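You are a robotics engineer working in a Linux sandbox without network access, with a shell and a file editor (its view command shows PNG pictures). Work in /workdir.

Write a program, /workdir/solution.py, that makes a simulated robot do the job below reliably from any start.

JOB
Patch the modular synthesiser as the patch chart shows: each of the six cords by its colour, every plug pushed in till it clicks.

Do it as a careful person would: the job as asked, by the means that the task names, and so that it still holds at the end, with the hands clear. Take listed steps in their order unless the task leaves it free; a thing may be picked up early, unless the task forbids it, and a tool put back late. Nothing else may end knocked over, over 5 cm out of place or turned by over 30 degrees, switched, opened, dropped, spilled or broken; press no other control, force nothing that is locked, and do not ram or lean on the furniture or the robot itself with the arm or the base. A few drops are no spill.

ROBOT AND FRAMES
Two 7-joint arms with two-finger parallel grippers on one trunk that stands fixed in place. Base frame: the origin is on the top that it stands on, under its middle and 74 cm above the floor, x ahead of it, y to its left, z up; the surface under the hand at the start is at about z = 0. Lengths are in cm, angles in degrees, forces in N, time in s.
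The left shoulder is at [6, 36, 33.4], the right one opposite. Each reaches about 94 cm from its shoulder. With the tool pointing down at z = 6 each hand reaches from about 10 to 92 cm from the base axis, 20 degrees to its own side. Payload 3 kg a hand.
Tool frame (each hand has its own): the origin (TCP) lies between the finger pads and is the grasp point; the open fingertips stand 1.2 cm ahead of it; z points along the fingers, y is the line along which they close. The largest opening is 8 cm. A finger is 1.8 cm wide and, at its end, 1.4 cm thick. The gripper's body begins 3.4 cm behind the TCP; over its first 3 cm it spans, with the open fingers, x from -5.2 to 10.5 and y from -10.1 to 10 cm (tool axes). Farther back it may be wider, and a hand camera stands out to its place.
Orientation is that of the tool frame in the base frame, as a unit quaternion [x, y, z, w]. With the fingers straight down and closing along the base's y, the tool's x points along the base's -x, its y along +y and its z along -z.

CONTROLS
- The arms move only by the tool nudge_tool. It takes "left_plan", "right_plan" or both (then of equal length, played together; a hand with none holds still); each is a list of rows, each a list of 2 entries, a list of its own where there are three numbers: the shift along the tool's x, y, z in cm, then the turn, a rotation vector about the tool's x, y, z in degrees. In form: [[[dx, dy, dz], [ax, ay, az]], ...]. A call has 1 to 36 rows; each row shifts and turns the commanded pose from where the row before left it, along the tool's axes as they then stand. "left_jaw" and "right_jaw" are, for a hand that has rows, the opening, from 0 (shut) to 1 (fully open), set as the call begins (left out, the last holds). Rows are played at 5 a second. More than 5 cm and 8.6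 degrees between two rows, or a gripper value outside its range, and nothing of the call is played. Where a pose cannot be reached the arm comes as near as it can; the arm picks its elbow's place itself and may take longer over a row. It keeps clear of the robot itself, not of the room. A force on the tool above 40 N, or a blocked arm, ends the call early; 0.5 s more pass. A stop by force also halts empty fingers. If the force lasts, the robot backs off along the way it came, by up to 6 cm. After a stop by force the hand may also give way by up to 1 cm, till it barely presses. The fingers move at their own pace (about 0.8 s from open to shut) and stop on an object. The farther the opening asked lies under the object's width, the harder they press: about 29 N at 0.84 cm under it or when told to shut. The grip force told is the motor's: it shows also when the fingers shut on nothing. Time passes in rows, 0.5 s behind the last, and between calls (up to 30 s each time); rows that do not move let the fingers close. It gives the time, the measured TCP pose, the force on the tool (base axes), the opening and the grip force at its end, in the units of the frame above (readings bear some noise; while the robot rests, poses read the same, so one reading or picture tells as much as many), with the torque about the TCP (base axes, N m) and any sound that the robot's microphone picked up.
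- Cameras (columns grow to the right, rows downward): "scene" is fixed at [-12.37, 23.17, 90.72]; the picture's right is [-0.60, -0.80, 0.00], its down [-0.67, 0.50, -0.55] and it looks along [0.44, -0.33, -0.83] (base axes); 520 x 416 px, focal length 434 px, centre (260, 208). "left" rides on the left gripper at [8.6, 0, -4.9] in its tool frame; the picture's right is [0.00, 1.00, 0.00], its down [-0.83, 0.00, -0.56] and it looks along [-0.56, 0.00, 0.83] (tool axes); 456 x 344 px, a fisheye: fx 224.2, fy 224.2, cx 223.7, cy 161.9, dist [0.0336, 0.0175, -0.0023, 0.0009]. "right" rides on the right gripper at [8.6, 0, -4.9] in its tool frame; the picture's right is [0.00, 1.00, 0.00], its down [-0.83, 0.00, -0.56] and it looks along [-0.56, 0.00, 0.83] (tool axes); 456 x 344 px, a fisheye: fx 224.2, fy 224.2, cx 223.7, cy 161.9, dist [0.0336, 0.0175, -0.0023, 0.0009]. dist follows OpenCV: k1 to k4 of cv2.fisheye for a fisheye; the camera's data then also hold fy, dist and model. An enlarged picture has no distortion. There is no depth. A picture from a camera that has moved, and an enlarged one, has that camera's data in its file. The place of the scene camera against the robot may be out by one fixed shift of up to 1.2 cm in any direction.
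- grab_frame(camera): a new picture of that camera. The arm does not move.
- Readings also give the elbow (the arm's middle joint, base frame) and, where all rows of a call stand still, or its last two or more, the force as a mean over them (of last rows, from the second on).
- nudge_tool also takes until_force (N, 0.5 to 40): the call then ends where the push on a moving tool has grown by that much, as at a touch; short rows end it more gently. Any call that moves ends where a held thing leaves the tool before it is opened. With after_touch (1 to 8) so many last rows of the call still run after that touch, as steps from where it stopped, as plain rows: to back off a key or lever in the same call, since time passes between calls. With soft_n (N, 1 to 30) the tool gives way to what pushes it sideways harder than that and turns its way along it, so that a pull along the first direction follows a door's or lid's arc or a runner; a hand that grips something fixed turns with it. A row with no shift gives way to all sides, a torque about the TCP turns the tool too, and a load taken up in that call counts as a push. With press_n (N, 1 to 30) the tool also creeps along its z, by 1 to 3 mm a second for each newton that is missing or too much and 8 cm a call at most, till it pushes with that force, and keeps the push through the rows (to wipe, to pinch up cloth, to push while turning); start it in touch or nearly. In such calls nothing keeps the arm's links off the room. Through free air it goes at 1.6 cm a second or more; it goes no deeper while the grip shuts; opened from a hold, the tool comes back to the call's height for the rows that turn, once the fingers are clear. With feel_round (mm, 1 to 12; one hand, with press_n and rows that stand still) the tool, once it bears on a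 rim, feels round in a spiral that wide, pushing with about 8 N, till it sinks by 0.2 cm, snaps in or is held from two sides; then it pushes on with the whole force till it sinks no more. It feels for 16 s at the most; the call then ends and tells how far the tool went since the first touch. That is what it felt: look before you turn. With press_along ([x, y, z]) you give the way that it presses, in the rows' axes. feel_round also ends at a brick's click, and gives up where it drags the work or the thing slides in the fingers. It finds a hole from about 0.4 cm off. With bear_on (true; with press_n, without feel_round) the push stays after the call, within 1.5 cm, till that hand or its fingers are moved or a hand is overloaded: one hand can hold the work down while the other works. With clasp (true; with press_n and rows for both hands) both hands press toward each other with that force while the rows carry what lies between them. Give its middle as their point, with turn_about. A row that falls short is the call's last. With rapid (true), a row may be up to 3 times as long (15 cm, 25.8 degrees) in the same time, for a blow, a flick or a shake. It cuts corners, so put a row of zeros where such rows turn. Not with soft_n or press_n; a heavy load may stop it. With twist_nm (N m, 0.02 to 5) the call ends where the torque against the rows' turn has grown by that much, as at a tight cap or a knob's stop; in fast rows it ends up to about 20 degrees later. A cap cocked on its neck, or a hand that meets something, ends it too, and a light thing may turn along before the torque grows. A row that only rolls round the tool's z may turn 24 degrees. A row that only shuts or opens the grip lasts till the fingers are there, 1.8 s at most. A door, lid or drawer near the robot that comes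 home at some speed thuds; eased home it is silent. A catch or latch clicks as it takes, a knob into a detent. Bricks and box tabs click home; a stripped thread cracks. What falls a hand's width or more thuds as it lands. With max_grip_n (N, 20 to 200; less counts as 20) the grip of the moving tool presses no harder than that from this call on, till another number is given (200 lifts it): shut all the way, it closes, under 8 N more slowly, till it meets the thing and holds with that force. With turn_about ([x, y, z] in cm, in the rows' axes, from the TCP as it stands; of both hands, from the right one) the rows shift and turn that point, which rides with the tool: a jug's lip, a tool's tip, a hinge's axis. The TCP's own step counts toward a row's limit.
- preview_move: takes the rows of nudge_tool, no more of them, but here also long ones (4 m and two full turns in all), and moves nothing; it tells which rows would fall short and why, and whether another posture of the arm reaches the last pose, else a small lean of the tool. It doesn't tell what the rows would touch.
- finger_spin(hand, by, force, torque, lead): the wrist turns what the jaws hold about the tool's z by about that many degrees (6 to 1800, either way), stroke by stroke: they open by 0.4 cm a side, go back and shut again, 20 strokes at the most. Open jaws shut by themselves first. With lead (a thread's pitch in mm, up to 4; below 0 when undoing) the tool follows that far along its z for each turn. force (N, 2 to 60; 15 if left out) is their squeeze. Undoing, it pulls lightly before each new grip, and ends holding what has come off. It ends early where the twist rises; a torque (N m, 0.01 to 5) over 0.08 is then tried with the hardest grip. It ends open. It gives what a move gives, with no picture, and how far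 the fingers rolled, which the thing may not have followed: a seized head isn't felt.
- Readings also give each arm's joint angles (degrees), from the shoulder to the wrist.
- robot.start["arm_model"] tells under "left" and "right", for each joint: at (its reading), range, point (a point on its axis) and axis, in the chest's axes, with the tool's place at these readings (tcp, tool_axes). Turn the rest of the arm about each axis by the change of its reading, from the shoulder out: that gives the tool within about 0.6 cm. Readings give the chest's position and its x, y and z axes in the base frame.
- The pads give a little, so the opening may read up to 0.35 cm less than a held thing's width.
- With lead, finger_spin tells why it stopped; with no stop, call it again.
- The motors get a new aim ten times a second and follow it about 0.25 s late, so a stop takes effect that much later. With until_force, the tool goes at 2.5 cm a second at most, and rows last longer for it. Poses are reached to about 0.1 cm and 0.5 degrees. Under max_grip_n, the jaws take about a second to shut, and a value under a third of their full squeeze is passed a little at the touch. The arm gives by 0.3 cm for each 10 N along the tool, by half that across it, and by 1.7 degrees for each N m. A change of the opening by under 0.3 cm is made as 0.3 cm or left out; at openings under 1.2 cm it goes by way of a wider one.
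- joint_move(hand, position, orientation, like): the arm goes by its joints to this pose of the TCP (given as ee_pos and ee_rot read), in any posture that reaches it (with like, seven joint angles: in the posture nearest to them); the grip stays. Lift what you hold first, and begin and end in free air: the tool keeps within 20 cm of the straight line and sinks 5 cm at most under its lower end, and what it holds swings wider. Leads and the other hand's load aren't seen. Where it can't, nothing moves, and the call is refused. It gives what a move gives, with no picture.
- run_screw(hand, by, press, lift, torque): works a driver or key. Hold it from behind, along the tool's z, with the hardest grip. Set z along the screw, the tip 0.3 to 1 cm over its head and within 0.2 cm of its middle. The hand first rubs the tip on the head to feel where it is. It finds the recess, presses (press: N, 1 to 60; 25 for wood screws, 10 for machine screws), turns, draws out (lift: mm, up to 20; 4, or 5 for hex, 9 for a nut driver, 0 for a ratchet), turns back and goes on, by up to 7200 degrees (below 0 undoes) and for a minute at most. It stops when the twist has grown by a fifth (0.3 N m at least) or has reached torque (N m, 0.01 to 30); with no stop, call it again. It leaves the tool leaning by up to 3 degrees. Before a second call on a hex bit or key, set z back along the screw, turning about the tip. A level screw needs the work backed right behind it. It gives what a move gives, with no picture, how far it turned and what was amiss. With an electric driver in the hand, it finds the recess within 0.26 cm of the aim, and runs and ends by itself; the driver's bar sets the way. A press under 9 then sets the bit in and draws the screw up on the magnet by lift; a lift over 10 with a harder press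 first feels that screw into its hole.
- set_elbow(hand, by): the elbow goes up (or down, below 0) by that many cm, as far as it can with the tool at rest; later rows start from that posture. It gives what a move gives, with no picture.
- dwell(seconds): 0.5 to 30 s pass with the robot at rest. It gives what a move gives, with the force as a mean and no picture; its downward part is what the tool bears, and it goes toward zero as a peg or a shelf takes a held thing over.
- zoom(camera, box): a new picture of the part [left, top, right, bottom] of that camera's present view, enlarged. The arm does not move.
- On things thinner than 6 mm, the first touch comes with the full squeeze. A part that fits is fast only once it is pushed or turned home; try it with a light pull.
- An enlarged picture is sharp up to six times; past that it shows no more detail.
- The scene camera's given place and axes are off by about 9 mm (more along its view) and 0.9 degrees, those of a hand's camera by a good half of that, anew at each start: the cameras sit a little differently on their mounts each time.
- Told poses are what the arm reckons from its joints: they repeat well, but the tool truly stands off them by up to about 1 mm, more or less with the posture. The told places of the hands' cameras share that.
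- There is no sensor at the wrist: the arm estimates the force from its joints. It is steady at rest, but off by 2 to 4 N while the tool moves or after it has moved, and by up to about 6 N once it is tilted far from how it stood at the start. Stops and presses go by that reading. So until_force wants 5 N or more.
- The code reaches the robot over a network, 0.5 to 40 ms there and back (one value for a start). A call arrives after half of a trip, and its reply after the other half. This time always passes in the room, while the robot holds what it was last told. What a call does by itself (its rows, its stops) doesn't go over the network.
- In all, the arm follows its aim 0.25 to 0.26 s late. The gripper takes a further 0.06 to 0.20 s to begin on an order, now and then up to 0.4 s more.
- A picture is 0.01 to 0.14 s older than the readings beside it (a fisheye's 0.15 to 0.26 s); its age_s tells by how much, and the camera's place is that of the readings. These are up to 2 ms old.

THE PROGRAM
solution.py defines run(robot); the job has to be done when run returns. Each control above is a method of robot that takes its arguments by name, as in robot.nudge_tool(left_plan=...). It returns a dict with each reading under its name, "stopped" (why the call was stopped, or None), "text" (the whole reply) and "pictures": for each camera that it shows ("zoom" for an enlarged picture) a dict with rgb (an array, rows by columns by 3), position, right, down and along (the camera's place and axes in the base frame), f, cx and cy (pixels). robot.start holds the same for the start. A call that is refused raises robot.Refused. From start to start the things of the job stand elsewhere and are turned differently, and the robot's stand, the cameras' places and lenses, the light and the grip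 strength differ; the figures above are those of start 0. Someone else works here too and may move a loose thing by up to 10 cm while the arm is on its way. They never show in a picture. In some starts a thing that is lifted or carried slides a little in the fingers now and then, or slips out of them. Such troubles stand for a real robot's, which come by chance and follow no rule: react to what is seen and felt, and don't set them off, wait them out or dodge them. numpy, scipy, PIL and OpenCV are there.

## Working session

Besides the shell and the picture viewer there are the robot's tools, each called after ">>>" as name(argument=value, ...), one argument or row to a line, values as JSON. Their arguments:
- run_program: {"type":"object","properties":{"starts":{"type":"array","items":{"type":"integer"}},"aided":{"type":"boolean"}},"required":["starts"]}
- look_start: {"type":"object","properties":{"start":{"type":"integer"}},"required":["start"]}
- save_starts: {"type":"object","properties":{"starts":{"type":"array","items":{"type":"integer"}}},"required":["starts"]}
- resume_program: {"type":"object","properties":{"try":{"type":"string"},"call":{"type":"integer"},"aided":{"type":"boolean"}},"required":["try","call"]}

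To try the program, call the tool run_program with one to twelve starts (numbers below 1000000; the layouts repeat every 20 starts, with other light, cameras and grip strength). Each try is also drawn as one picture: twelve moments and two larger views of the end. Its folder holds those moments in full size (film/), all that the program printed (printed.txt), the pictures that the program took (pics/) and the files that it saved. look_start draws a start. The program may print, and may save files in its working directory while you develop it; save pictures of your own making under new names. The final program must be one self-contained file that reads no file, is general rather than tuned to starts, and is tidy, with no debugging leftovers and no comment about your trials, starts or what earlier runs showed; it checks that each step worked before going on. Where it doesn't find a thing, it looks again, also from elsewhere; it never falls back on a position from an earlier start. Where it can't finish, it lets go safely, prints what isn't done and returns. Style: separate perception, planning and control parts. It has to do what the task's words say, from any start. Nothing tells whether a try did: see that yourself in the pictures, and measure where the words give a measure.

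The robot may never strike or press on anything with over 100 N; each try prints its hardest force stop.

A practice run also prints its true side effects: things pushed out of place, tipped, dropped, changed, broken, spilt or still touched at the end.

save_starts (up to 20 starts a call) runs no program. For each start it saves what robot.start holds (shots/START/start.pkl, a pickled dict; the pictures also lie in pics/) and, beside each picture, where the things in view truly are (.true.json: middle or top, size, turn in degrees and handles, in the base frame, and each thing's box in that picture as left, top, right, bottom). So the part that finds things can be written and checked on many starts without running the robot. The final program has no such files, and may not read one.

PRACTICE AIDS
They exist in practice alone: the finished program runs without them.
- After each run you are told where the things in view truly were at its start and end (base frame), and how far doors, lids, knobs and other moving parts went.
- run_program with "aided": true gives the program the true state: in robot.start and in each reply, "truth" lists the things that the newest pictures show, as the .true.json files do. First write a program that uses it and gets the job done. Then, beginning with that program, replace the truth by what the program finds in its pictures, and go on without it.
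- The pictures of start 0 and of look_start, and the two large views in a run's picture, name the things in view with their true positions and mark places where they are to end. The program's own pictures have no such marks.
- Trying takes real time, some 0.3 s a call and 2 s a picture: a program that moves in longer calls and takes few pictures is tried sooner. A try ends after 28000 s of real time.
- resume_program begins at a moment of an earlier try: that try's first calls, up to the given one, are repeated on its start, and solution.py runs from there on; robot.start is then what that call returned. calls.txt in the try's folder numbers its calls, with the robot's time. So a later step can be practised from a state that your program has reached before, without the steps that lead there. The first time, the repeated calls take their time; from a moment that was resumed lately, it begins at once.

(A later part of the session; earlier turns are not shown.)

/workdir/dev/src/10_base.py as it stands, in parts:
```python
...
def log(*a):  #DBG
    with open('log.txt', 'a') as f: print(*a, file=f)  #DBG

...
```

```bash
cd /workdir; cat dev/t2.py; cat dev/ed.py; cat dev/sm.sh dev/lg.sh
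```

```text
import sys;sys.path.insert(0,'/workdir/dev')
import os,sol,mock,time,json,glob,pickle,numpy as np,traceback
from sol import *
VERB=int(sys.argv[1])
def lg(*a):
    s=' '.join(map(str,a))
    if VERB>1 and not s.startswith('   shot') or VERB==1 and not s.startswith(('   t=','   shot','  p','  h','  o','  aim','  known','  RES','   holes')): print(s)
    if s.startswith('   NOWAY') and os.environ.get('STOP'): print(s); pickle.dump((job.world.boxes,a,n),open('/workdir/tmp/noway.pkl','wb')); sys.exit()
sol.log=lg
L=pickle.load(open('/workdir/dev/layouts.pkl','rb'))
def truth(n):
    P={c:[] for c in CORD_COLOURS}; panel=L[n][0]
    for f in glob.glob(f'/workdir/shots/{n}/pics/*.true.json'):
        t=json.load(open(f)); T=t['things'] if isinstance(t,dict) else t
        for x in T:
            if x['name'].endswith('patch plug'):
                c=x['name'].split()[0]; p=np.array(x['centre']); a=np.radians(x['yaw']+90); d=np.array([np.cos(a),np.sin(a),0])
                if d@(origin(panel)-p)*0+d[1]*(origin(panel)[1]-p[1])<0: d=-d
                q=frame(p+1.4*d,d,UP)
                if all(length(origin(q)-origin(o))>1 for o in P[c]): P[c].append(q)
    return P
PATCH={'red':['KEYS PITCH','OSCILLATOR PITCH'],'yellow':['KEYS GATE','ENVELOPE GATE'],'blue':['OSCILLATOR TRIANGLE','FILTER INPUT'],'green':['WOBBLE SINE','FILTER SWEEP'],'orange':['FILTER OUT','AMPLIFIER INPUT'],'purple':['ENVELOPE OUT','AMPLIFIER LEVEL']}
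for n in map(int,sys.argv[2:]):
    panel,chart=L[n]; P=truth(n); R=mock.Mock(sol,n); cur={}
    for c,(x,y) in dict(red=(-18,27),yellow=(-5,28),blue=(9,29),green=(-16,-27),orange=(-6,-28),purple=(7,-27)).items():
        if not P[c]: P[c]=[frame(carry(panel,(x+d,y,-4.4)),(0,-np.sign(y),0),UP) for d in (-2,2)]
    sol.find_panel=lambda v:panel; sol.find_chart=lambda v:chart; sol.calibrate=lambda v,p:(np.eye(4),p)
    sol.refine_chart=lambda v,c:(c,1); sol.read_chart=lambda v,c:PATCH; sol.tint=lambda v,c:c
    sol.find_plugs=lambda v,c,pts:[p for p in P[c] if len(pts) and length(pts-origin(p)).min()<1.5]
    sol.fit_plug=lambda v,c,p,*a,**k:(p,1.); sol.refine_panel=lambda v,p,j,t:(p,True)
    sol.cord_under_fingers=lambda *a:False; sol.pickle=type('x',(),dict(dump=staticmethod(lambda *a:0)))
    def U(p): # U-shaped cord behind a pair of plugs
        a=p[0]; b=p[1] if len(p)>1 else a@shift(y=4*(1 if (a@shift(y=4))[0,3]<a[0,3] else -1))
        C=[lifted(q@shift(z=-z),.2) for q in (a,b) for z in np.arange(6,17,1.5)]
        return C+[lifted(between(a,b,.5)@shift(z=-18.5)@turn('x',90),.2)]
    C={c:U(P[c]) for c in P}
    sol.find_cord=lambda v,c,pts:[p for p in C[c] if len(pts) and length(pts-origin(p)).min()<1]
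    job=Job(R); costs=[]
    def pk(colour,grasp,chain):
        R.held=.3 if grasp.drop else 1.08; return Job.pick(job,colour,grasp,chain)
    def ho(colour,plan,grip,anchor):
        costs.append(f'{plan.pick.hand[0]}{plan.cost:.0f}'); R.held=1.08
        P[colour][:]=[plan.landing] if plan.landing is not None else []; C[colour]=[]
        return Job.hand_over(job,colour,plan,grip,anchor)
    def lay(colour,st,anchor):
        hand,grasp=job.held
        costs.append(f"({hand[0]}{'c' if grasp.drop else 'b'}{st.cost:.0f})")
        Job.lay(job,colour,st,anchor); R.held=1.08
        a,b=origin(st.poses[0]),origin(st.poses[-1]); q=st.poses[-1]@inverse(grasp.hold)
        P[colour][:]=[frame(np.r_[a[:2],.6],(a-b)*[1,1,0],UP) if grasp.drop else q]; C[colour]=[]
    def rec(colour): costs.append('['+''.join(w[0] for w in last[0].split()[3:])+']'); Job.recover(job,colour)
    def unp(colour): costs.append('UNPLUG'); Job.unplug(job,colour)
    last=['']; sol.print=lambda s:last.__setitem__(0,s)
    job.lay=lay; job.hand_over=ho; job.pick=pk; job.recover=rec; job.unplug=unp; R.held=1.08
    t=time.time()
    try:
        job.survey()
        for c in job.order():
            job.connect(c,6); costs.append('|')
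        job.inspect()
    except Mishap as e: print('survey',e)
    print(n,origin(panel)[1].round(),' '.join(costs),job.undone(),'sim',round(R.t),'cpu',round(time.time()-t),flush=True)
B,S,P,C,T=['/workdir/dev/src/'+x for x in ('10_base.py','20_see.py','30_plan.py','40_ctrl.py','50_task.py')]
def sub(f,a,b,n=1):
    s=open(f).read(); assert a in s,(f,a); open(f,'w').write(s.replace(a,b) if n==0 else s.replace(a,b,n))
def cut(f,a,b,new):
    "replace from marker a up to (not including) marker b"
    s=open(f).read(); i=s.index(a); j=s.index(b,i+1) if b else len(s); open(f,'w').write(s[:i]+new+s[j:])
#!/bin/bash
# sm.sh RUN [pattern]: short summary of logs
for d in /workdir/runs/$1_*; do echo "== ${d##*/}"; grep -E "${2:-TRUE|peck|push|RESULT|MISS|MISHAP|REFUSED|POSTURE|^PLAN|restage}" $d/log.txt | sed -E 's/np.float64//g; s/array//g; s/ +/ /g; s/([0-9]\.[0-9]{2})[0-9]+/\1/g; s/stopped in row[^;]*;.*/STOP/' | cut -c1-${3:-150}; done
#!/bin/bash
# lg.sh RUN START FROM TO [width]
sed -n "$3,$4p" /workdir/runs/$1_start$2/log.txt | grep -vE "^   (plug|rough|plan|  try|restage)|dwell" | sed -E "s/np.float64//g; s/ +/ /g; s/\[ /[/g; s/nudge_tool/N/; s/joint_move/J/; s/stopped.*passed its limit/PASSED/; s/\(the readings.*//; s/([0-9]\.[0-9]{2})[0-9]+/\1/g" | cut -c1-${5:-190}
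```

```bash
cd /workdir; ls runs | tail -12; grep -n "stopped in row\|stopped" runs/023_*/log.txt | sed -E 's/np.float64//g; s/ +/ /g' | grep -E "[0-9]{2,3}(\.[0-9])? N" | grep -vE "grown|as asked|until_force" | cut -c1-330 | head -20
```

```text
019_start27
020_start22
021_start25
022_start25
023_start42
023_start43
023_start44
023_start45
023_start46
023_start50
023_start51
023_start54
runs/023_start43/log.txt:671: t=744.9 nudge_tool right p [27.49 7.79 19.81] F [ 1.3 -2.3 -4.9] w 1.04 q [ 47 6 18 132 -8 52 -33] stopped in row 11 (right hand): the force on the tool passed its limit at 65 N (the readings are from after the stop); the commanded pose is now the measured one ['stops so far: 1, the hardest at 65 N'
runs/023_start43/log.txt:672:MISHAP yellow the right hand fell short (stopped in row 11 (right hand): the force on the tool passed its limit at 65 N (the readings are from after the stop); the commanded pose is now the measured one) 744.9
runs/023_start43/log.txt:675: t=749.6 joint_move right p [37.9 -0.99 23.28] F [ -5.3 0.8 -13.6] w 1.04 q [ 38 1 11 131 -5 59 -41] stopped (right hand): the force on the tool passed its limit at 51 N (the readings are from after the stop); the commanded pose is now the measured one ['stops so far: 2, the hardest at 65 N', 'stoppe
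runs/023_start43/log.txt:677:MISHAP in recovery the right arm was stopped (stopped (right hand): the force on the tool passed its limit at 51 N (the readings are from after the stop); the commanded pose is now the measured one)
runs/023_start43/log.txt:680: t=753.7 joint_move right p [38.93 -3.67 23.22] F [-11.2 6.8 -20.5] w 1.04 q [ 36 1 10 131 -5 62 -42] stopped (right hand): the force on the tool passed its limit at 57 N (the readings are from after the stop); the commanded pose is now the measured one ['stops so far: 3, the hardest at 65 N', 'stopp
runs/023_start43/log.txt:682:MISHAP in recovery the right arm was stopped (stopped (right hand): the force on the tool passed its limit at 57 N (the readings are from after the stop); the commanded pose is now the measured one)
runs/023_start43/log.txt:684: t=756.2 nudge_tool right p [38.14 -3.65 23.44] F [ -7.7 5.2 -16.8] w 1.04 q [ 36 0 10 131 -5 64 -42] stopped in row 5 (right hand): the force on the tool passed its limit at 46 N (the readings are from after the stop); the commanded pose is now the measured one ['stops so far: 4, the hardest at 65 N
runs/023_start43/log.txt:685: t=758.0 joint_move right p [38.02 -2.15 23.7 ] F [ -7.2 2.6 -17.9] w 1.04 q [ 36 3 11 127 -2 67 -33] stopped (right hand): the force on the tool passed its limit at 68 N (the readings are from after the stop); the commanded pose is now the measured one ['stops so far: 5, the hardest at 68 N', 'stopp
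runs/023_start43/log.txt:687:MISHAP in recovery the right arm was stopped (stopped (right hand): the force on the tool passed its limit at 68 N (the readings are from after the stop); the commanded pose is now the measured one)
runs/023_start43/log.txt:689: t=760.5 nudge_tool right p [37.31 -2.31 24.03] F [ -6. 2.7 -15.3] w 1.04 q [ 36 2 12 127 -2 70 -34] stopped in row 5 (right hand): the force on the tool passed its limit at 43 N (the readings are from after the stop); the commanded pose is now the measured one ['stops so far: 6, the hardest at 68 N'
runs/023_start43/log.txt:690: t=762.0 joint_move right p [38.03 -3.9 23.55] F [ -9.6 7. -18.3] w 1.04 q [ 35 3 11 128 -2 70 -35] stopped (right hand): the force on the tool passed its limit at 49 N (the readings are from after the stop); the commanded pose is now the measured one ['stops so far: 7, the hardest at 68 N', 'stopped
runs/023_start43/log.txt:692:MISHAP in recovery the right arm was stopped (stopped (right hand): the force on the tool passed its limit at 49 N (the readings are from after the stop); the commanded pose is now the measured one)
runs/023_start43/log.txt:910: t=1026.1 nudge_tool right p [ 31.37 -66.31 1.27] F [ 1.9 1. -0.7] w 1.24 q [-51 22 0 154 -2 4 -57] stopped in row 1 (right hand): the force on the tool passed its limit at 40 N (the readings are from after the stop); the commanded pose is now the measured one ['stops so far: 8, the hardest at 68 N',
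runs/023_start45/log.txt:1237: t=1386.6 nudge_tool left p [29.03 -7.02 7.44] F [-0.8 0.6 1.9] w 0.0 q [ 55 19 6 140 -4 20 95] stopped in row 7 (left hand): the force on the tool passed its limit at 80 N (the readings are from after the stop); the commanded pose is now the measured one ['the left tool went since the first touch: 
runs/023_start45/log.txt:1310: t=1468.0 nudge_tool left p [ 28.62 -27.3 7.88] F [-0.1 3.7 0.7] w 1.12 q [69 41 1 98 -1 42 81] stopped in row 7 (left hand): it sank and bears again, or is held from two sides; the commanded pose is now the measured one ['the left tool went since the first touch: [0.1, -0.07, -0.15]', 'stops so far
runs/023_start46/log.txt:359: t=415.4 nudge_tool right p [ 32.35 -18.92 7.15] F [-2.1 -1.9 4. ] w 1.15 q [ 142 -5 -118 169 -32 10 -184] stopped in row 7 (right hand): the force on the tool passed its limit at 49 N (the readings are from after the stop); the commanded pose is now the measured one ['heard: snap', 'stops so far: 1,
runs/023_start46/log.txt:361: t=417.3 nudge_tool right p [ 32.36 -18.92 7.15] F [-2.1 -0.5 2.9] w 1.15 q [ 142 -6 -118 169 -32 10 -184] stopped in row 7 (right hand): the force on the tool passed its limit at 47 N (the readings are from after the stop); the commanded pose is now the measured one ['stops so far: 2, the hardest at
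runs/023_start46/log.txt:520: t=588.4 nudge_tool left p [32.35 5. 7.22] F [ 0.6 -2. -0.1] w 1.09 q [ 48 11 1 154 -3 15 73] stopped in row 7 (left hand): it sank and bears again, or is held from two sides; the commanded pose is now the measured one ['the left tool went since the first touch: [-0.08, 0.04, -1.32]', 'heard: snap', 
runs/023_start46/log.txt:695: t=793.5 nudge_tool left p [28.51 8.54 7.87] F [-1.2 -1. -0.2] w 1.12 q [ 49 4 4 164 16 10 88] stopped in row 7 (left hand): it sank and bears again, or is held from two sides; the commanded pose is now the measured one ['the left tool went since the first touch: [0.02, 0.19, -0.57]', 'stops so far: 
runs/023_start46/log.txt:843: t=959.7 nudge_tool left p [28.52 3.22 7.53] F [1.6 0.7 0.5] w 1.2 q [ 51 9 4 155 -11 17 106] stopped in row 7 (left hand): it sank and bears again, or is held from two sides; the commanded pose is now the measured one ['the left tool went since the first touch: [-0.01, 0.03, -0.8]', 'stops so far: 2
```

```bash
cd /workdir; cat dev/mock.py; cat dev/ins.py
```

```text
import pickle,numpy as np,copy
from scipy.spatial.transform import Rotation
class Refused(Exception): pass
class Mock:
    Refused=Refused
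    def __init__(s,sol,n):
        s.sol=sol; s.start=pickle.load(open(f'/workdir/shots/{n}/start.pkl','rb')); st=s.start
        s.arms={h:sol.Arm(st['arm_model'][h],np.array(st['chest position']),np.random.default_rng(0)) for h in sol.HANDS}
        s.q={h:np.array(st[h+'_joint angles']) for h in sol.HANDS}; s.w={h:8. for h in sol.HANDS}; s.t=0; s.calls=0
    def T(s,h): return s.arms[h].forward(s.q[h][None])[0][0]
    def reply(s,stopped=None,text=''):
        r=dict(stopped=stopped,text=text,time_s=round(s.t,1),pictures={}); s.calls+=1
        for h in s.q:
            T=s.T(h); r[h+'_ee_pos']=list(T[:3,3]); r[h+'_ee_rot']=list(Rotation.from_matrix(T[:3,:3]).as_quat()); r[h+'_joint angles']=list(s.q[h]); r[h+'_width']=s.w[h]; r[h+'_force']=[0,0,0]; r[h+'_grip_force']=0
        return r
    def nudge_tool(s,**k):
        for h in s.q:
            if h+'_plan' not in k: continue
            rows=k[h+'_plan']; assert 1<=len(rows)<=36
            if h+'_jaw' in k: s.w[h]=max(k[h+'_jaw']*8,getattr(s,'held',1.07))
            T=s.T(h)
            for d,a in rows:
                assert np.linalg.norm(d)<=5 and np.linalg.norm(a)<=8.6
                T=T@s.sol.at(d)@s.sol.spin(a); s.q[h]=s.arms[h].solve(T[None],s.q[h][None],5)[0][0]; s.t+=.2
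        s.t+=.5
        return s.reply(text='heard: snap' if k.get('press_n',0)>15 else '')
    def joint_move(s,hand,position,orientation,like):
        T=s.sol.at(position); T[:3,:3]=Rotation.from_quat(orientation).as_matrix()
        q,ok=s.arms[hand].solve(T[None],np.array([like]),4)
        if not ok[0]: raise Refused('ik')
        s.t+=1+np.abs(q[0]-s.q[hand]).max()/50; s.q[hand]=q[0]; return s.reply()
    def dwell(s,seconds): s.t+=seconds; return s.reply()
    def grab_frame(s,camera): return dict(pictures={camera:s.start['pictures'][camera]})
    def zoom(s,camera,box): return dict(pictures={'zoom':s.start['pictures'][camera]})
import re,sys,glob
for d in sorted(glob.glob('/workdir/runs/%s_*'%sys.argv[1])):
    print('==',d[-2:]); cur={}
    for l in open(d+'/log.txt'):
        l=re.sub(r' +',' ',l.replace('np.float64','')).replace('[ ','[').strip()
        if l.startswith('shot') and '_aim' in l: cur={'v':l.split()[1][:4],'peck':[],'held':held,'err':err}
        elif l.startswith('measured'): err=(l.split('ERR')[1] if 'ERR' in l else '')+' s'+re.search(r'\] (\d\.\d+)',l).group(1)
        elif l.startswith('held'): held=l.split('] [')[0][4:]+'] '+l.split('] [')[1].split()[1]
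        elif l.startswith('holes'): cur['holes']=re.sub(r'(\.\d\d)\d',r'\1',l.split('{')[0][6:])+str(l.count(':'))
        elif l.startswith('aim'): cur['shows']=l.split()[-1][0]
        elif l.startswith('peck'): cur['peck'].append(' '.join(l.split('] [')[0].split()[1:])+']')
        elif l.startswith('RESULT') or (l.startswith('MISHAP') and 'find the hole' in l):
            ok=' True ' in l
            if len(sys.argv)>2 or len(cur['peck'])>1 or not ok or cur['shows']!='T': print(cur['v'],' '.join(x[:4] for x in l.split()[1:5]),ok,'held',cur['held'],'ERR',cur['err'],'|',cur['holes'],cur['shows'],cur['peck'])
```

```bash
cd /workdir; grep -n "hardest at" runs/023_*/log.txt | sed -E 's/.*start([0-9]+).log.txt:([0-9]+):.*hardest at ([0-9]+) N.*/\1 \2 \3/' | awk '{k=$1" "$3; if(!(k in s)){s[k]=1; print}}'; dev/lg.sh 023 46 345 366 260
```

```text
43 671 65
43 685 68
45 1237 80
46 359 49
46 1383 524
50 984 40
54 413 45
54 1261 51
 REFUSED right [32.34 -18.88 16. ] [-0. -0. -1.] [88.0, -41.6, -68.0, 166.8, -56.1, 47.8, -168.7] from [-1.4, -4.4, -8.6, 144.9, 36.7, 91.0, 26.0] other [-0.1, -45.0, 0.0, 115.0, 0.0, 105.0, -0.2] it found no way there; nothing moved
 t=402.3 J right p [34.32 -32.04 20.67] F [-1.3 -1. 0.9] w 1.12 q [42 -22 -36 156 -9 69 -73] 
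 t=405.4 J right p [32.34 -18.87 16. ] F [-0.2 0. -1.5] w 1.12 q [87 -40 -67 167 -55 47 -170] 
 t=406.3 N right p [32.38 -18.98 13.29] F [0.3 0.5 -1.1] w 1.12 q [91 -33 -73 168 -58 38 -168] 
 t=408.6 N right p [32.31 -18.92 9.6 ] F [0.4 -0.4 0.3] w 1.12 q [101 -16 -81 168 -51 21 -172] 
 shot v052_aim_right
 holes [0.01, 0.00, -0.04] {'FILTER OUT': 0.04, 'FILTER INPUT': 0.12, 'AMPLIFIER INPUT': 0.07}
 aim FILTER OUT True
 fit [-0.02 0.01 -0.03 -0.59 -9.56 0. 0. 0. ] good 0.9 30 sd [0.07 0.01 0.07 0.25 2.24]
 measured orange right change [-0.02 0.01 -0.03] [-0.59 -9.56 -0. ] 0.9 ERR [0.26 0.07 -0.14] tilt 8.4
 t=410.5 N right p [32.32 -18.93 9.21] F [-0.1 -0.8 -0.3] w 1.12 q [104 -14 -84 168 -49 20 -173] 
 t=413.0 N right p [32.33 -18.94 7.85] F [-2.7 1.5 5.4] w 1.12 q [121 -7 -98 169 -38 12 -180] 
 peck 0.66 [-0.02 0.01] [-2.7 1.5 5.4]
 t=415.4 N right p [32.35 -18.92 7.15] F [-2.1 -1.9 4. ] w 1.15 q [142 -5 -118 169 -32 10 -184] PASSED at 49 N 
 push True [-2.1 -1.9 4. ] [32.35 -18.92 7.15]
 t=417.3 N right p [32.36 -18.92 7.15] F [-2.1 -0.5 2.9] w 1.15 q [142 -6 -118 169 -32 10 -184] PASSED at 47 N 
 t=419.1 N right p [32.37 -18.92 7.15] F [-0.4 -0.9 -0.3] w 1.85 q [142 -6 -118 169 -32 10 -184] ['stops so far: 2, the hardest at 49 N']
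 RESULT orange FILTER OUT right True 419.1
 t=420.0 N right p [32.34 -18.94 7.6 ] F [0.9 -2. -0.4] w 1.85 q [130 -4 -104 170 -24 10 -190] ['stops so far: 2, the hardest at 49 N']
MISHAP orange the right hand fell short (out of reach) 420.0
 t=421.2 N left p [33.37 36.01 62.59] F [0.3 0.2 1. ] w 2.97 q [0 -45 0 115 0 105 0] ['stops so far: 2, the hardest at 49 N']
```

```bash
cd /workdir; dev/lg.sh 023 46 1362 1390 240; dev/lg.sh 023 45 1226 1240 240
```

```text
 shot v180_aim_left
 holes [0.0, 0.0, 0.0] {}
 aim AMPLIFIER LEVEL False
 fit [-0.02 -0.04 0.06 0.04 3.65 0. 0. 0. ] good 0.65 43 sd [0.08 0.01 0.11 0.33 2.64]
 measured purple left change [-0.02 -0.04 0.06] [0.04 3.65 -0. ] 0.65 
 t=1625.3 N left p [28.76 -23.94 9.14] F [-0.3 0.4 -2.2] w 1.15 q [68 36 0 103 6 45 44] ['stops so far: 2, the hardest at 49 N']
 t=1627.5 N left p [28.77 -24.09 8.62] F [-0.7 0.3 -1.3] w 1.15 q [68 37 1 103 6 44 44] stopped in row 8 (left hand): the force on the tool changed by as much as was asked; the commanded pose now lies on the row's line, as far along as the 
 peck 1.5 [0.01 -0.09] [-0.7 0.3 -1.3]
 t=1633.4 N left p [29.51 -24.24 7.88] F [-0.9 0. 0.3] w 1.15 q [67 38 1 101 7 44 44] stopped in row 7 (left hand): it sank and bears again, or is held from two sides; the commanded pose is now the measured one ['the left tool went since th
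 peck 0.76 [0.75 -0.24] [-0.9 0. 0.3]
 t=1635.4 N left p [29.67 -24.38 6.8 ] F [0.6 1.2 11.6] w 1.15 q [67 40 1 100 6 45 44] ['stops so far: 2, the hardest at 49 N']
 t=1637.3 N left p [29.7 -24.39 6.67] F [0.5 -0.4 18. ] w 1.15 q [67 41 1 99 6 45 43] ['stops so far: 2, the hardest at 49 N']
 t=1639.2 N left p [29.69 -24.4 6.66] F [-0.5 1. 24.1] w 1.15 q [67 40 1 99 6 45 44] ['stops so far: 2, the hardest at 49 N']
 t=1656.0 N left p [29.33 -24.21 6.56] F [0.8 -1. 6.8] w 1.15 q [67 41 2 97 4 49 43] ['the left tool went since the first touch: [-0.36, 0.18, -0.11]', 'stops so far: 2, the hardest at 49 N']
 push False [0.8 -1. 6.8] [29.33 -24.21 6.56]
 t=1657.9 N left p [29.28 -24.11 6.57] F [0.4 -1.4 4.2] w 1.15 q [67 41 2 97 5 49 43] ['stops so far: 2, the hardest at 49 N']
 t=1664.7 N left p [29.29 -24.13 6.68] F [-0.6 0. 0.3] w 1.93 q [67 41 2 97 4 50 43] ['stops so far: 2, the hardest at 49 N']
 t=1666.0 N left p [28.52 -23.89 9.48] F [-1.8 -0.6 -0.6] w 1.93 q [71 34 -1 107 1 39 49] ['stops so far: 2, the hardest at 49 N']
 t=1667.5 N left p [28.53 -23.89 9.48] F [-1.7 -0.5 -0.6] w 0.0 q [71 34 -1 107 1 39 49] ['stops so far: 2, the hardest at 49 N']
 t=1669.5 N left p [28.68 -23.9 7.59] F [-0.1 1.6 18.7] w 0.0 q [70 36 -1 106 1 37 48] ['stops so far: 2, the hardest at 49 N']
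 t=1671.0 N left p [28.56 -23.69 6.76] F [-1.1 -0.8 4.5] w 0.06 q [70 37 -1 106 1 37 49] PASSED at 524 N 
 t=1673.0 N left p [28.11 -24.63 6.95] F [-1.4 0.9 0.2] w 0.0 q [71 38 -1 104 1 39 50] PASSED at 52 N 
 t=1689.8 N left p [28. -24.4 6.66] F [-1.2 -0.5 6.6] w 0.0 q [72 39 -2 103 -1 40 50] ['the left tool went since the first touch: [-0.12, 0.25, -0.16]', 'stops so far: 4, the hardest at 524 N']
 push False [-1.2 -0.5 6.6] [28. -24.4 6.66]
 t=1691.7 N left p [27.96 -24.32 6.69] F [-0.8 -1.2 3.4] w 0.0 q [72 39 -2 104 -1 40 51] ['stops so far: 4, the hardest at 524 N']
 t=1693.9 N left p [27.97 -24.36 6.79] F [-2.3 0. -0.6] w 1.88 q [72 38 -2 104 -1 40 51] ['stops so far: 4, the hardest at 524 N']
 RESULT purple AMPLIFIER LEVEL left False 1693.9
 t=1694.9 N left p [28.43 -23.87 7.3 ] F [-1.3 -0.7 -0.2] w 1.88 q [70 37 -1 106 0 37 50] ['stops so far: 4, the hardest at 524 N']
 t=1354.2 N left p [29.03 -6.4 7.37] F [7.1 4.9 16.5] w 1.09 q [55 18 6 140 -6 21 93] 
 t=1356.1 N left p [29.24 -6.27 6.56] F [2.9 5.9 22.5] w 1.09 q [55 20 6 141 -6 19 93] 
 t=1372.8 N left p [29.31 -6.17 6.53] F [-6. 1.9 14.2] w 1.09 q [55 20 6 140 -5 20 93] ['the left tool went since the first touch: [0.06, 0.09, -0.03]']
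 push False [-6. 1.9 14.2] [29.31 -6.17 6.53]
 t=1374.7 N left p [29.41 -5.99 6.53] F [1.2 -0.8 4.8] w 1.09 q [54 20 6 141 -5 20 92] 
 t=1376.0 N left p [29.4 -6. 6.49] F [0. -1.3 2.4] w 1.88 q [54 20 6 141 -5 20 92] 
 t=1377.3 N left p [28.44 -6.8 9.57] F [0.1 0.6 0.4] w 1.88 q [55 15 6 140 -3 25 94] 
 t=1378.8 N left p [28.45 -6.8 9.59] F [-0.4 1.1 1.2] w 0.0 q [55 15 6 140 -3 25 94] 
 t=1380.8 N left p [28.57 -6.96 7.4 ] F [0. 0.8 14.5] w 0.0 q [56 19 6 140 -5 21 96] 
 t=1382.7 N left p [28.71 -7.05 7.45] F [-1. 1.4 26.2] w 0.0 q [54 19 7 141 -3 19 94] 
 t=1384.6 N left p [28.71 -7.08 7.43] F [-1. 1.2 28.1] w 0.0 q [56 19 6 140 -4 19 95] 
 t=1386.6 N left p [29.03 -7.02 7.44] F [-0.8 0.6 1.9] w 0.0 q [55 19 6 140 -4 20 95] PASSED at 80 N 
 push False [-0.8 0.6 1.9] [29.03 -7.02 7.44]
 t=1388.5 N left p [29.07 -6.96 7.42] F [-0.4 0.6 5. ] w 0.0 q [55 19 6 140 -4 20 95] ['stops so far: 1, the hardest at 80 N']
 t=1390.0 N left p [29.08 -6.96 7.31] F [-0.3 0.5 0.3] w 1.91 q [55 19 6 140 -4 20 95] ['stops so far: 1, the hardest at 80 N']
```

```bash
cd /workdir; python3 dev/ins.py 023 | cut -c1-260; python3 - <<'E'
import re,glob,numpy as np
dev=[]
for d in sorted(glob.glob('/workdir/runs/023_*')):
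    last=None
    for l in open(d+'/log.txt'):
        l=l.strip()
        if l.startswith('peck'):
            n=[float(x) for x in re.findall(r'-?\d+\.\d*',l)]; last=n
        if l.startswith('RESULT'): dev.append((np.hypot(*last[1:3]),last[0],' True ' in l))
dev=np.array(dev); print(np.sort(dev[dev[:,2]>0,0]).round(2)[-12:], dev[dev[:,2]==0].round(2))
E
```

```text
== 42
== 43
v079 red KEYS PITC left True held  [0.1 0.02 2.01] 0.13 ERR  [0.03 0.05 -0.18] tilt 0.1 s0.78 | [0.10, 0.03, -0.14] 2 T ['1.67 [0.07 0.02]', '0.79 [-0.08 -0.03]']
v089 red OSCI PITC left True held  [0.08 0.03 2.26] -1.23 ERR  [0.03 0.08 -0.15] tilt -0.1 s0.78 | [-0.00, -0.02, -0.0] 4 T ['1.41 [0.02 -0.05]', '0.58 [-0. -0.01]']
== 44
v114 blue the pin does False held  [0. 0.01 1.86] 1.33 ERR  [-0.03 -0.03 -0.69] tilt 0.1 s0.47 | [0.00, -0.02, -0.00] 1 F ['1.95 [-0.01 -0.02]', '1.22 [-0.07 -0.04]', '1.98 [-0.21 -0.16]', '1.34 [-0.21 -0.09]', '1.93 [0.22 0.14]', '1.2 [-0.05 0.16]']
v175 gree WOBB SINE left True held  [0.04 0.01 2.29] -0.31 ERR  [-0.09 0.09 -0.04] tilt 0.4 s0.73 | [-0.02, -0.00, -0.01] 2 T ['1.31 [0.05 0.02]', '0.5 [0.02 0.08]']
v189 blue OSCI TRIA left True held  [-0.01 0. 1.82] 0.26 ERR  [-0.06 0.03 -0.52] tilt 1.8 s0.53 | [-0.00, 0.00, -0.00] 2 T ['1.07 [-0.05 -0.03]', '0.98 [0.05 -0.1]']
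v214 blue FILT INPU left True held  [-0.29 -0.02 2. ] -14.26 ERR  [-0. 0.05 -0.19] tilt 1.0 s0.61 | [0.03, 0.03, -0.1] 2 T ['1.09 [-0.07 0.01]', '0.69 [-0.13 0.06]']
== 45
v059 oran FILT OUT left True held  [0.09 0.01 2.06] -7.35 ERR  [0.15 0.02 -0.07] tilt -5.9 s0.66 | [0.03, -0.0, -0.00] 3 T ['1.09 [0.18 -0.11]', '0.68 [-0.17 0.44]']
v087 yell KEYS GATE left True held  [0.03 0.01 2.19] 1.09 ERR  [0.02 0.02 0.05] tilt 1.0 s0.77 | [0.04, 0.02, 0.00] 2 T ['1.25 [-0.03 -0.04]', '0.49 [0.03 0.01]']
v097 yell ENVE GATE left True held  [0.17 0.03 2.41] 2.66 ERR  [0.06 0.03 -0. ] tilt -0.1 s0.79 | [0.04, 0.02, -0.03] 4 T ['1.31 [0.01 -0.02]', '0.53 [0.05 0.03]']
v123 purp AMPL LEVE left True held  [0.05 0. 2.2 ] 1.43 ERR  s0.53 | [0.01, 0.02, 0.00] 2 T ['1.7 [0.05 -0.05]', '0.85 [0.07 0.04]']
v164 blue OSCI TRIA left False held  [0.07 -0. 2.18] 3.21 ERR  [0.01 -0.03 -0.61] tilt -0.4 s0.59 | [0.02, 0.02, -0.04] 2 T ['2.02 [0.01 -0.]', '1.56 [-0.04 0.12]', '1.58 [-0.34 -0.]', '0.79 [0.21 0.23]']
v174 blue FILT INPU left True held  [0.07 -0. 2.12] 0.26 ERR  [0. -0.01 -0.32] tilt 1.0 s0.55 | [0.00, 0.01, 0.00] 1 T ['1.13 [0.03 0.01]', '0.75 [0.13 -0.05]']
== 46
v071 red OSCI PITC left True held  [0.07 -0.03 2.16] 0.61 ERR  [-0. -0.04 -0.11] tilt 0.8 s0.89 | [0.01, -0.01, 0.02] 5 T ['1.34 [0.06 0.]', '0.03 [0.01 0.05]']
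v093 yell KEYS GATE left True held  [-0.1 -0.04 2.41] -3.03 ERR  [0.06 -0. -0.09] tilt -0.5 s0.79 | [0.03, -0.01, 0.01] 2 T ['1.33 [-0.02 -0.03]', '0.44 [0.01 0.19]']
v112 blue OSCI TRIA left True held  [0.12 -0.01 2.02] 2.73 ERR  [-0.02 0.07 -0.08] tilt 0.7 s0.83 | [0.02, -0.01, 0.03] 2 T ['1.25 [0.03 -0.03]', '0.47 [-0.01 -0.]']
v134 blue FILT INPU left True held  [-0.26 -0. 2.13] -9.74 ERR  [0.01 0.02 -0.36] tilt 0.3 s0.57 | [0.01, -0.01, 0.00] 1 T ['1.61 [0.02 0.02]', '0.76 [-0.04 0.1]']
v170 purp AMPL LEVE left False held  [0.13 -0.03 1.84] 3.17 ERR  s0.76 | [-0.00, -0.04, 0.00] 1 T ['1.3 [0.03 0.01]', '0.59 [-0.01 0.08]']
v180 purp AMPL LEVE left False held  [-0. -0.04 2.13] -5.41 ERR  s0.66 | [0.0, 0.0, 0.0] 0 F ['1.5 [0.01 -0.09]', '0.76 [0.75 -0.24]']
== 50
v066 red OSCI PITC left True held  [0.02 0.01 2.25] -0.38 ERR  [0.05 0.03 -0.14] tilt 0.7 s0.84 | [-0.03, -0.04, 0.04] 5 T ['1.47 [0.02 -0.01]', '0.58 [0.06 0.08]']
v181 blue OSCI TRIA left True held  [-0.08 -0. 2.09] -2.65 ERR  [0.06 0. -0.55] tilt 1.6 s0.56 | [0.00, -0.04, -0.00] 1 F ['1.8 [-0.03 -0.02]', '0.63 [0.03 0.13]']
== 51
v027 gree FILT SWEE left True held  [-0.04 0.04 2.35] 0.32 ERR  [-0.12 -0.05 -0.11] tilt 2.2 s0.78 | [0.02, -0.03, -0.03] 5 T ['1.3 [0.07 -0.01]', '0.51 [0.08 0.1]']
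v058 oran AMPL INPU left True held  [-0. 0.03 2.27] -1.38 ERR  [-0.13 -0.01 -0.14] tilt 1.3 s0.85 | [0.03, -0.00, -0.03] 4 T ['1.3 [0.06 -0.]', '0.39 [0.06 0.07]']
v086 yell KEYS GATE left True held  [0.15 0.04 2.38] 3.88 ERR  [-0.09 0.09 -0.07] tilt 0.3 s0.85 | [0.01, 0.01, 0.01] 3 T ['1.22 [-0.02 0.]', '0.43 [0.02 -0.02]']
v113 blue OSCI TRIA left True held  [0.04 -0. 2.14] 0.61 ERR  [-0.02 0.01 -0.57] tilt -0.1 s0.63 | [0.07, 0.02, 0.00] 2 F ['0.93 [0.07 0.02]']
v143 purp AMPL LEVE left True held  [-0.02 0.05 2.63] 1.08 ERR  s0.77 | [0.00, -0.01, 0.01] 1 T ['1.23 [0.05 0.02]', '-0.04 [0.08 0.11]']
v158 red KEYS PITC left True held  [-0.22 0.01 2.33] -6.08 ERR  [-0.12 0.02 -0.07] tilt -0.4 s0.75 | [0.03, -0.01, 0.02] 1 T ['1.37 [0. 0.01]', '0.51 [0.15 0.09]']
== 54
v039 gree FILT SWEE righ True held  [0.06 0.01 2.35] -1. ERR  [0.05 0.04 -0.03] tilt 0.0 s0.79 | [-0.00, -0.00, -0.01] 5 T ['1.31 [-0.01 0.09]', '0.45 [0.01 0.04]']
v195 gree FILT SWEE righ False held  [0.02 0.02 2.41] 1.32 ERR  [0.06 0.04 -0.02] tilt 0.7 s0.75 | [-0.00, 0.01, -0.01] 2 T ['0.77 [-0. -0.03]']
v229 gree FILT SWEE righ True held  [0.11 -0.04 2.61] 3.8 ERR  [0.01 0.1 -0.04] tilt -0.3 s0.73 | [-0.03, 0.01, -0.03] 2 T ['1.15 [0.12 -0.05]', '0.59 [0.06 -0.13]']
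v241 gree FILT SWEE righ False held  [-0.01 -0. 2.42] -0.58 ERR  [-0.01 -0. -0.03] tilt 0.7 s0.85 | [-0.01, 0.00, -0.02] 2 T ['0.7 [0.01 0.03]']
[0.12 0.13 0.13 0.14 0.14 0.14 0.14 0.14 0.17 0.17 0.19 0.47] [[0.31 0.79 0.  ]
 [0.08 0.59 0.  ]
 [0.79 0.76 0.  ]
 [0.03 0.77 0.  ]
 [0.03 0.7  0.  ]]
```

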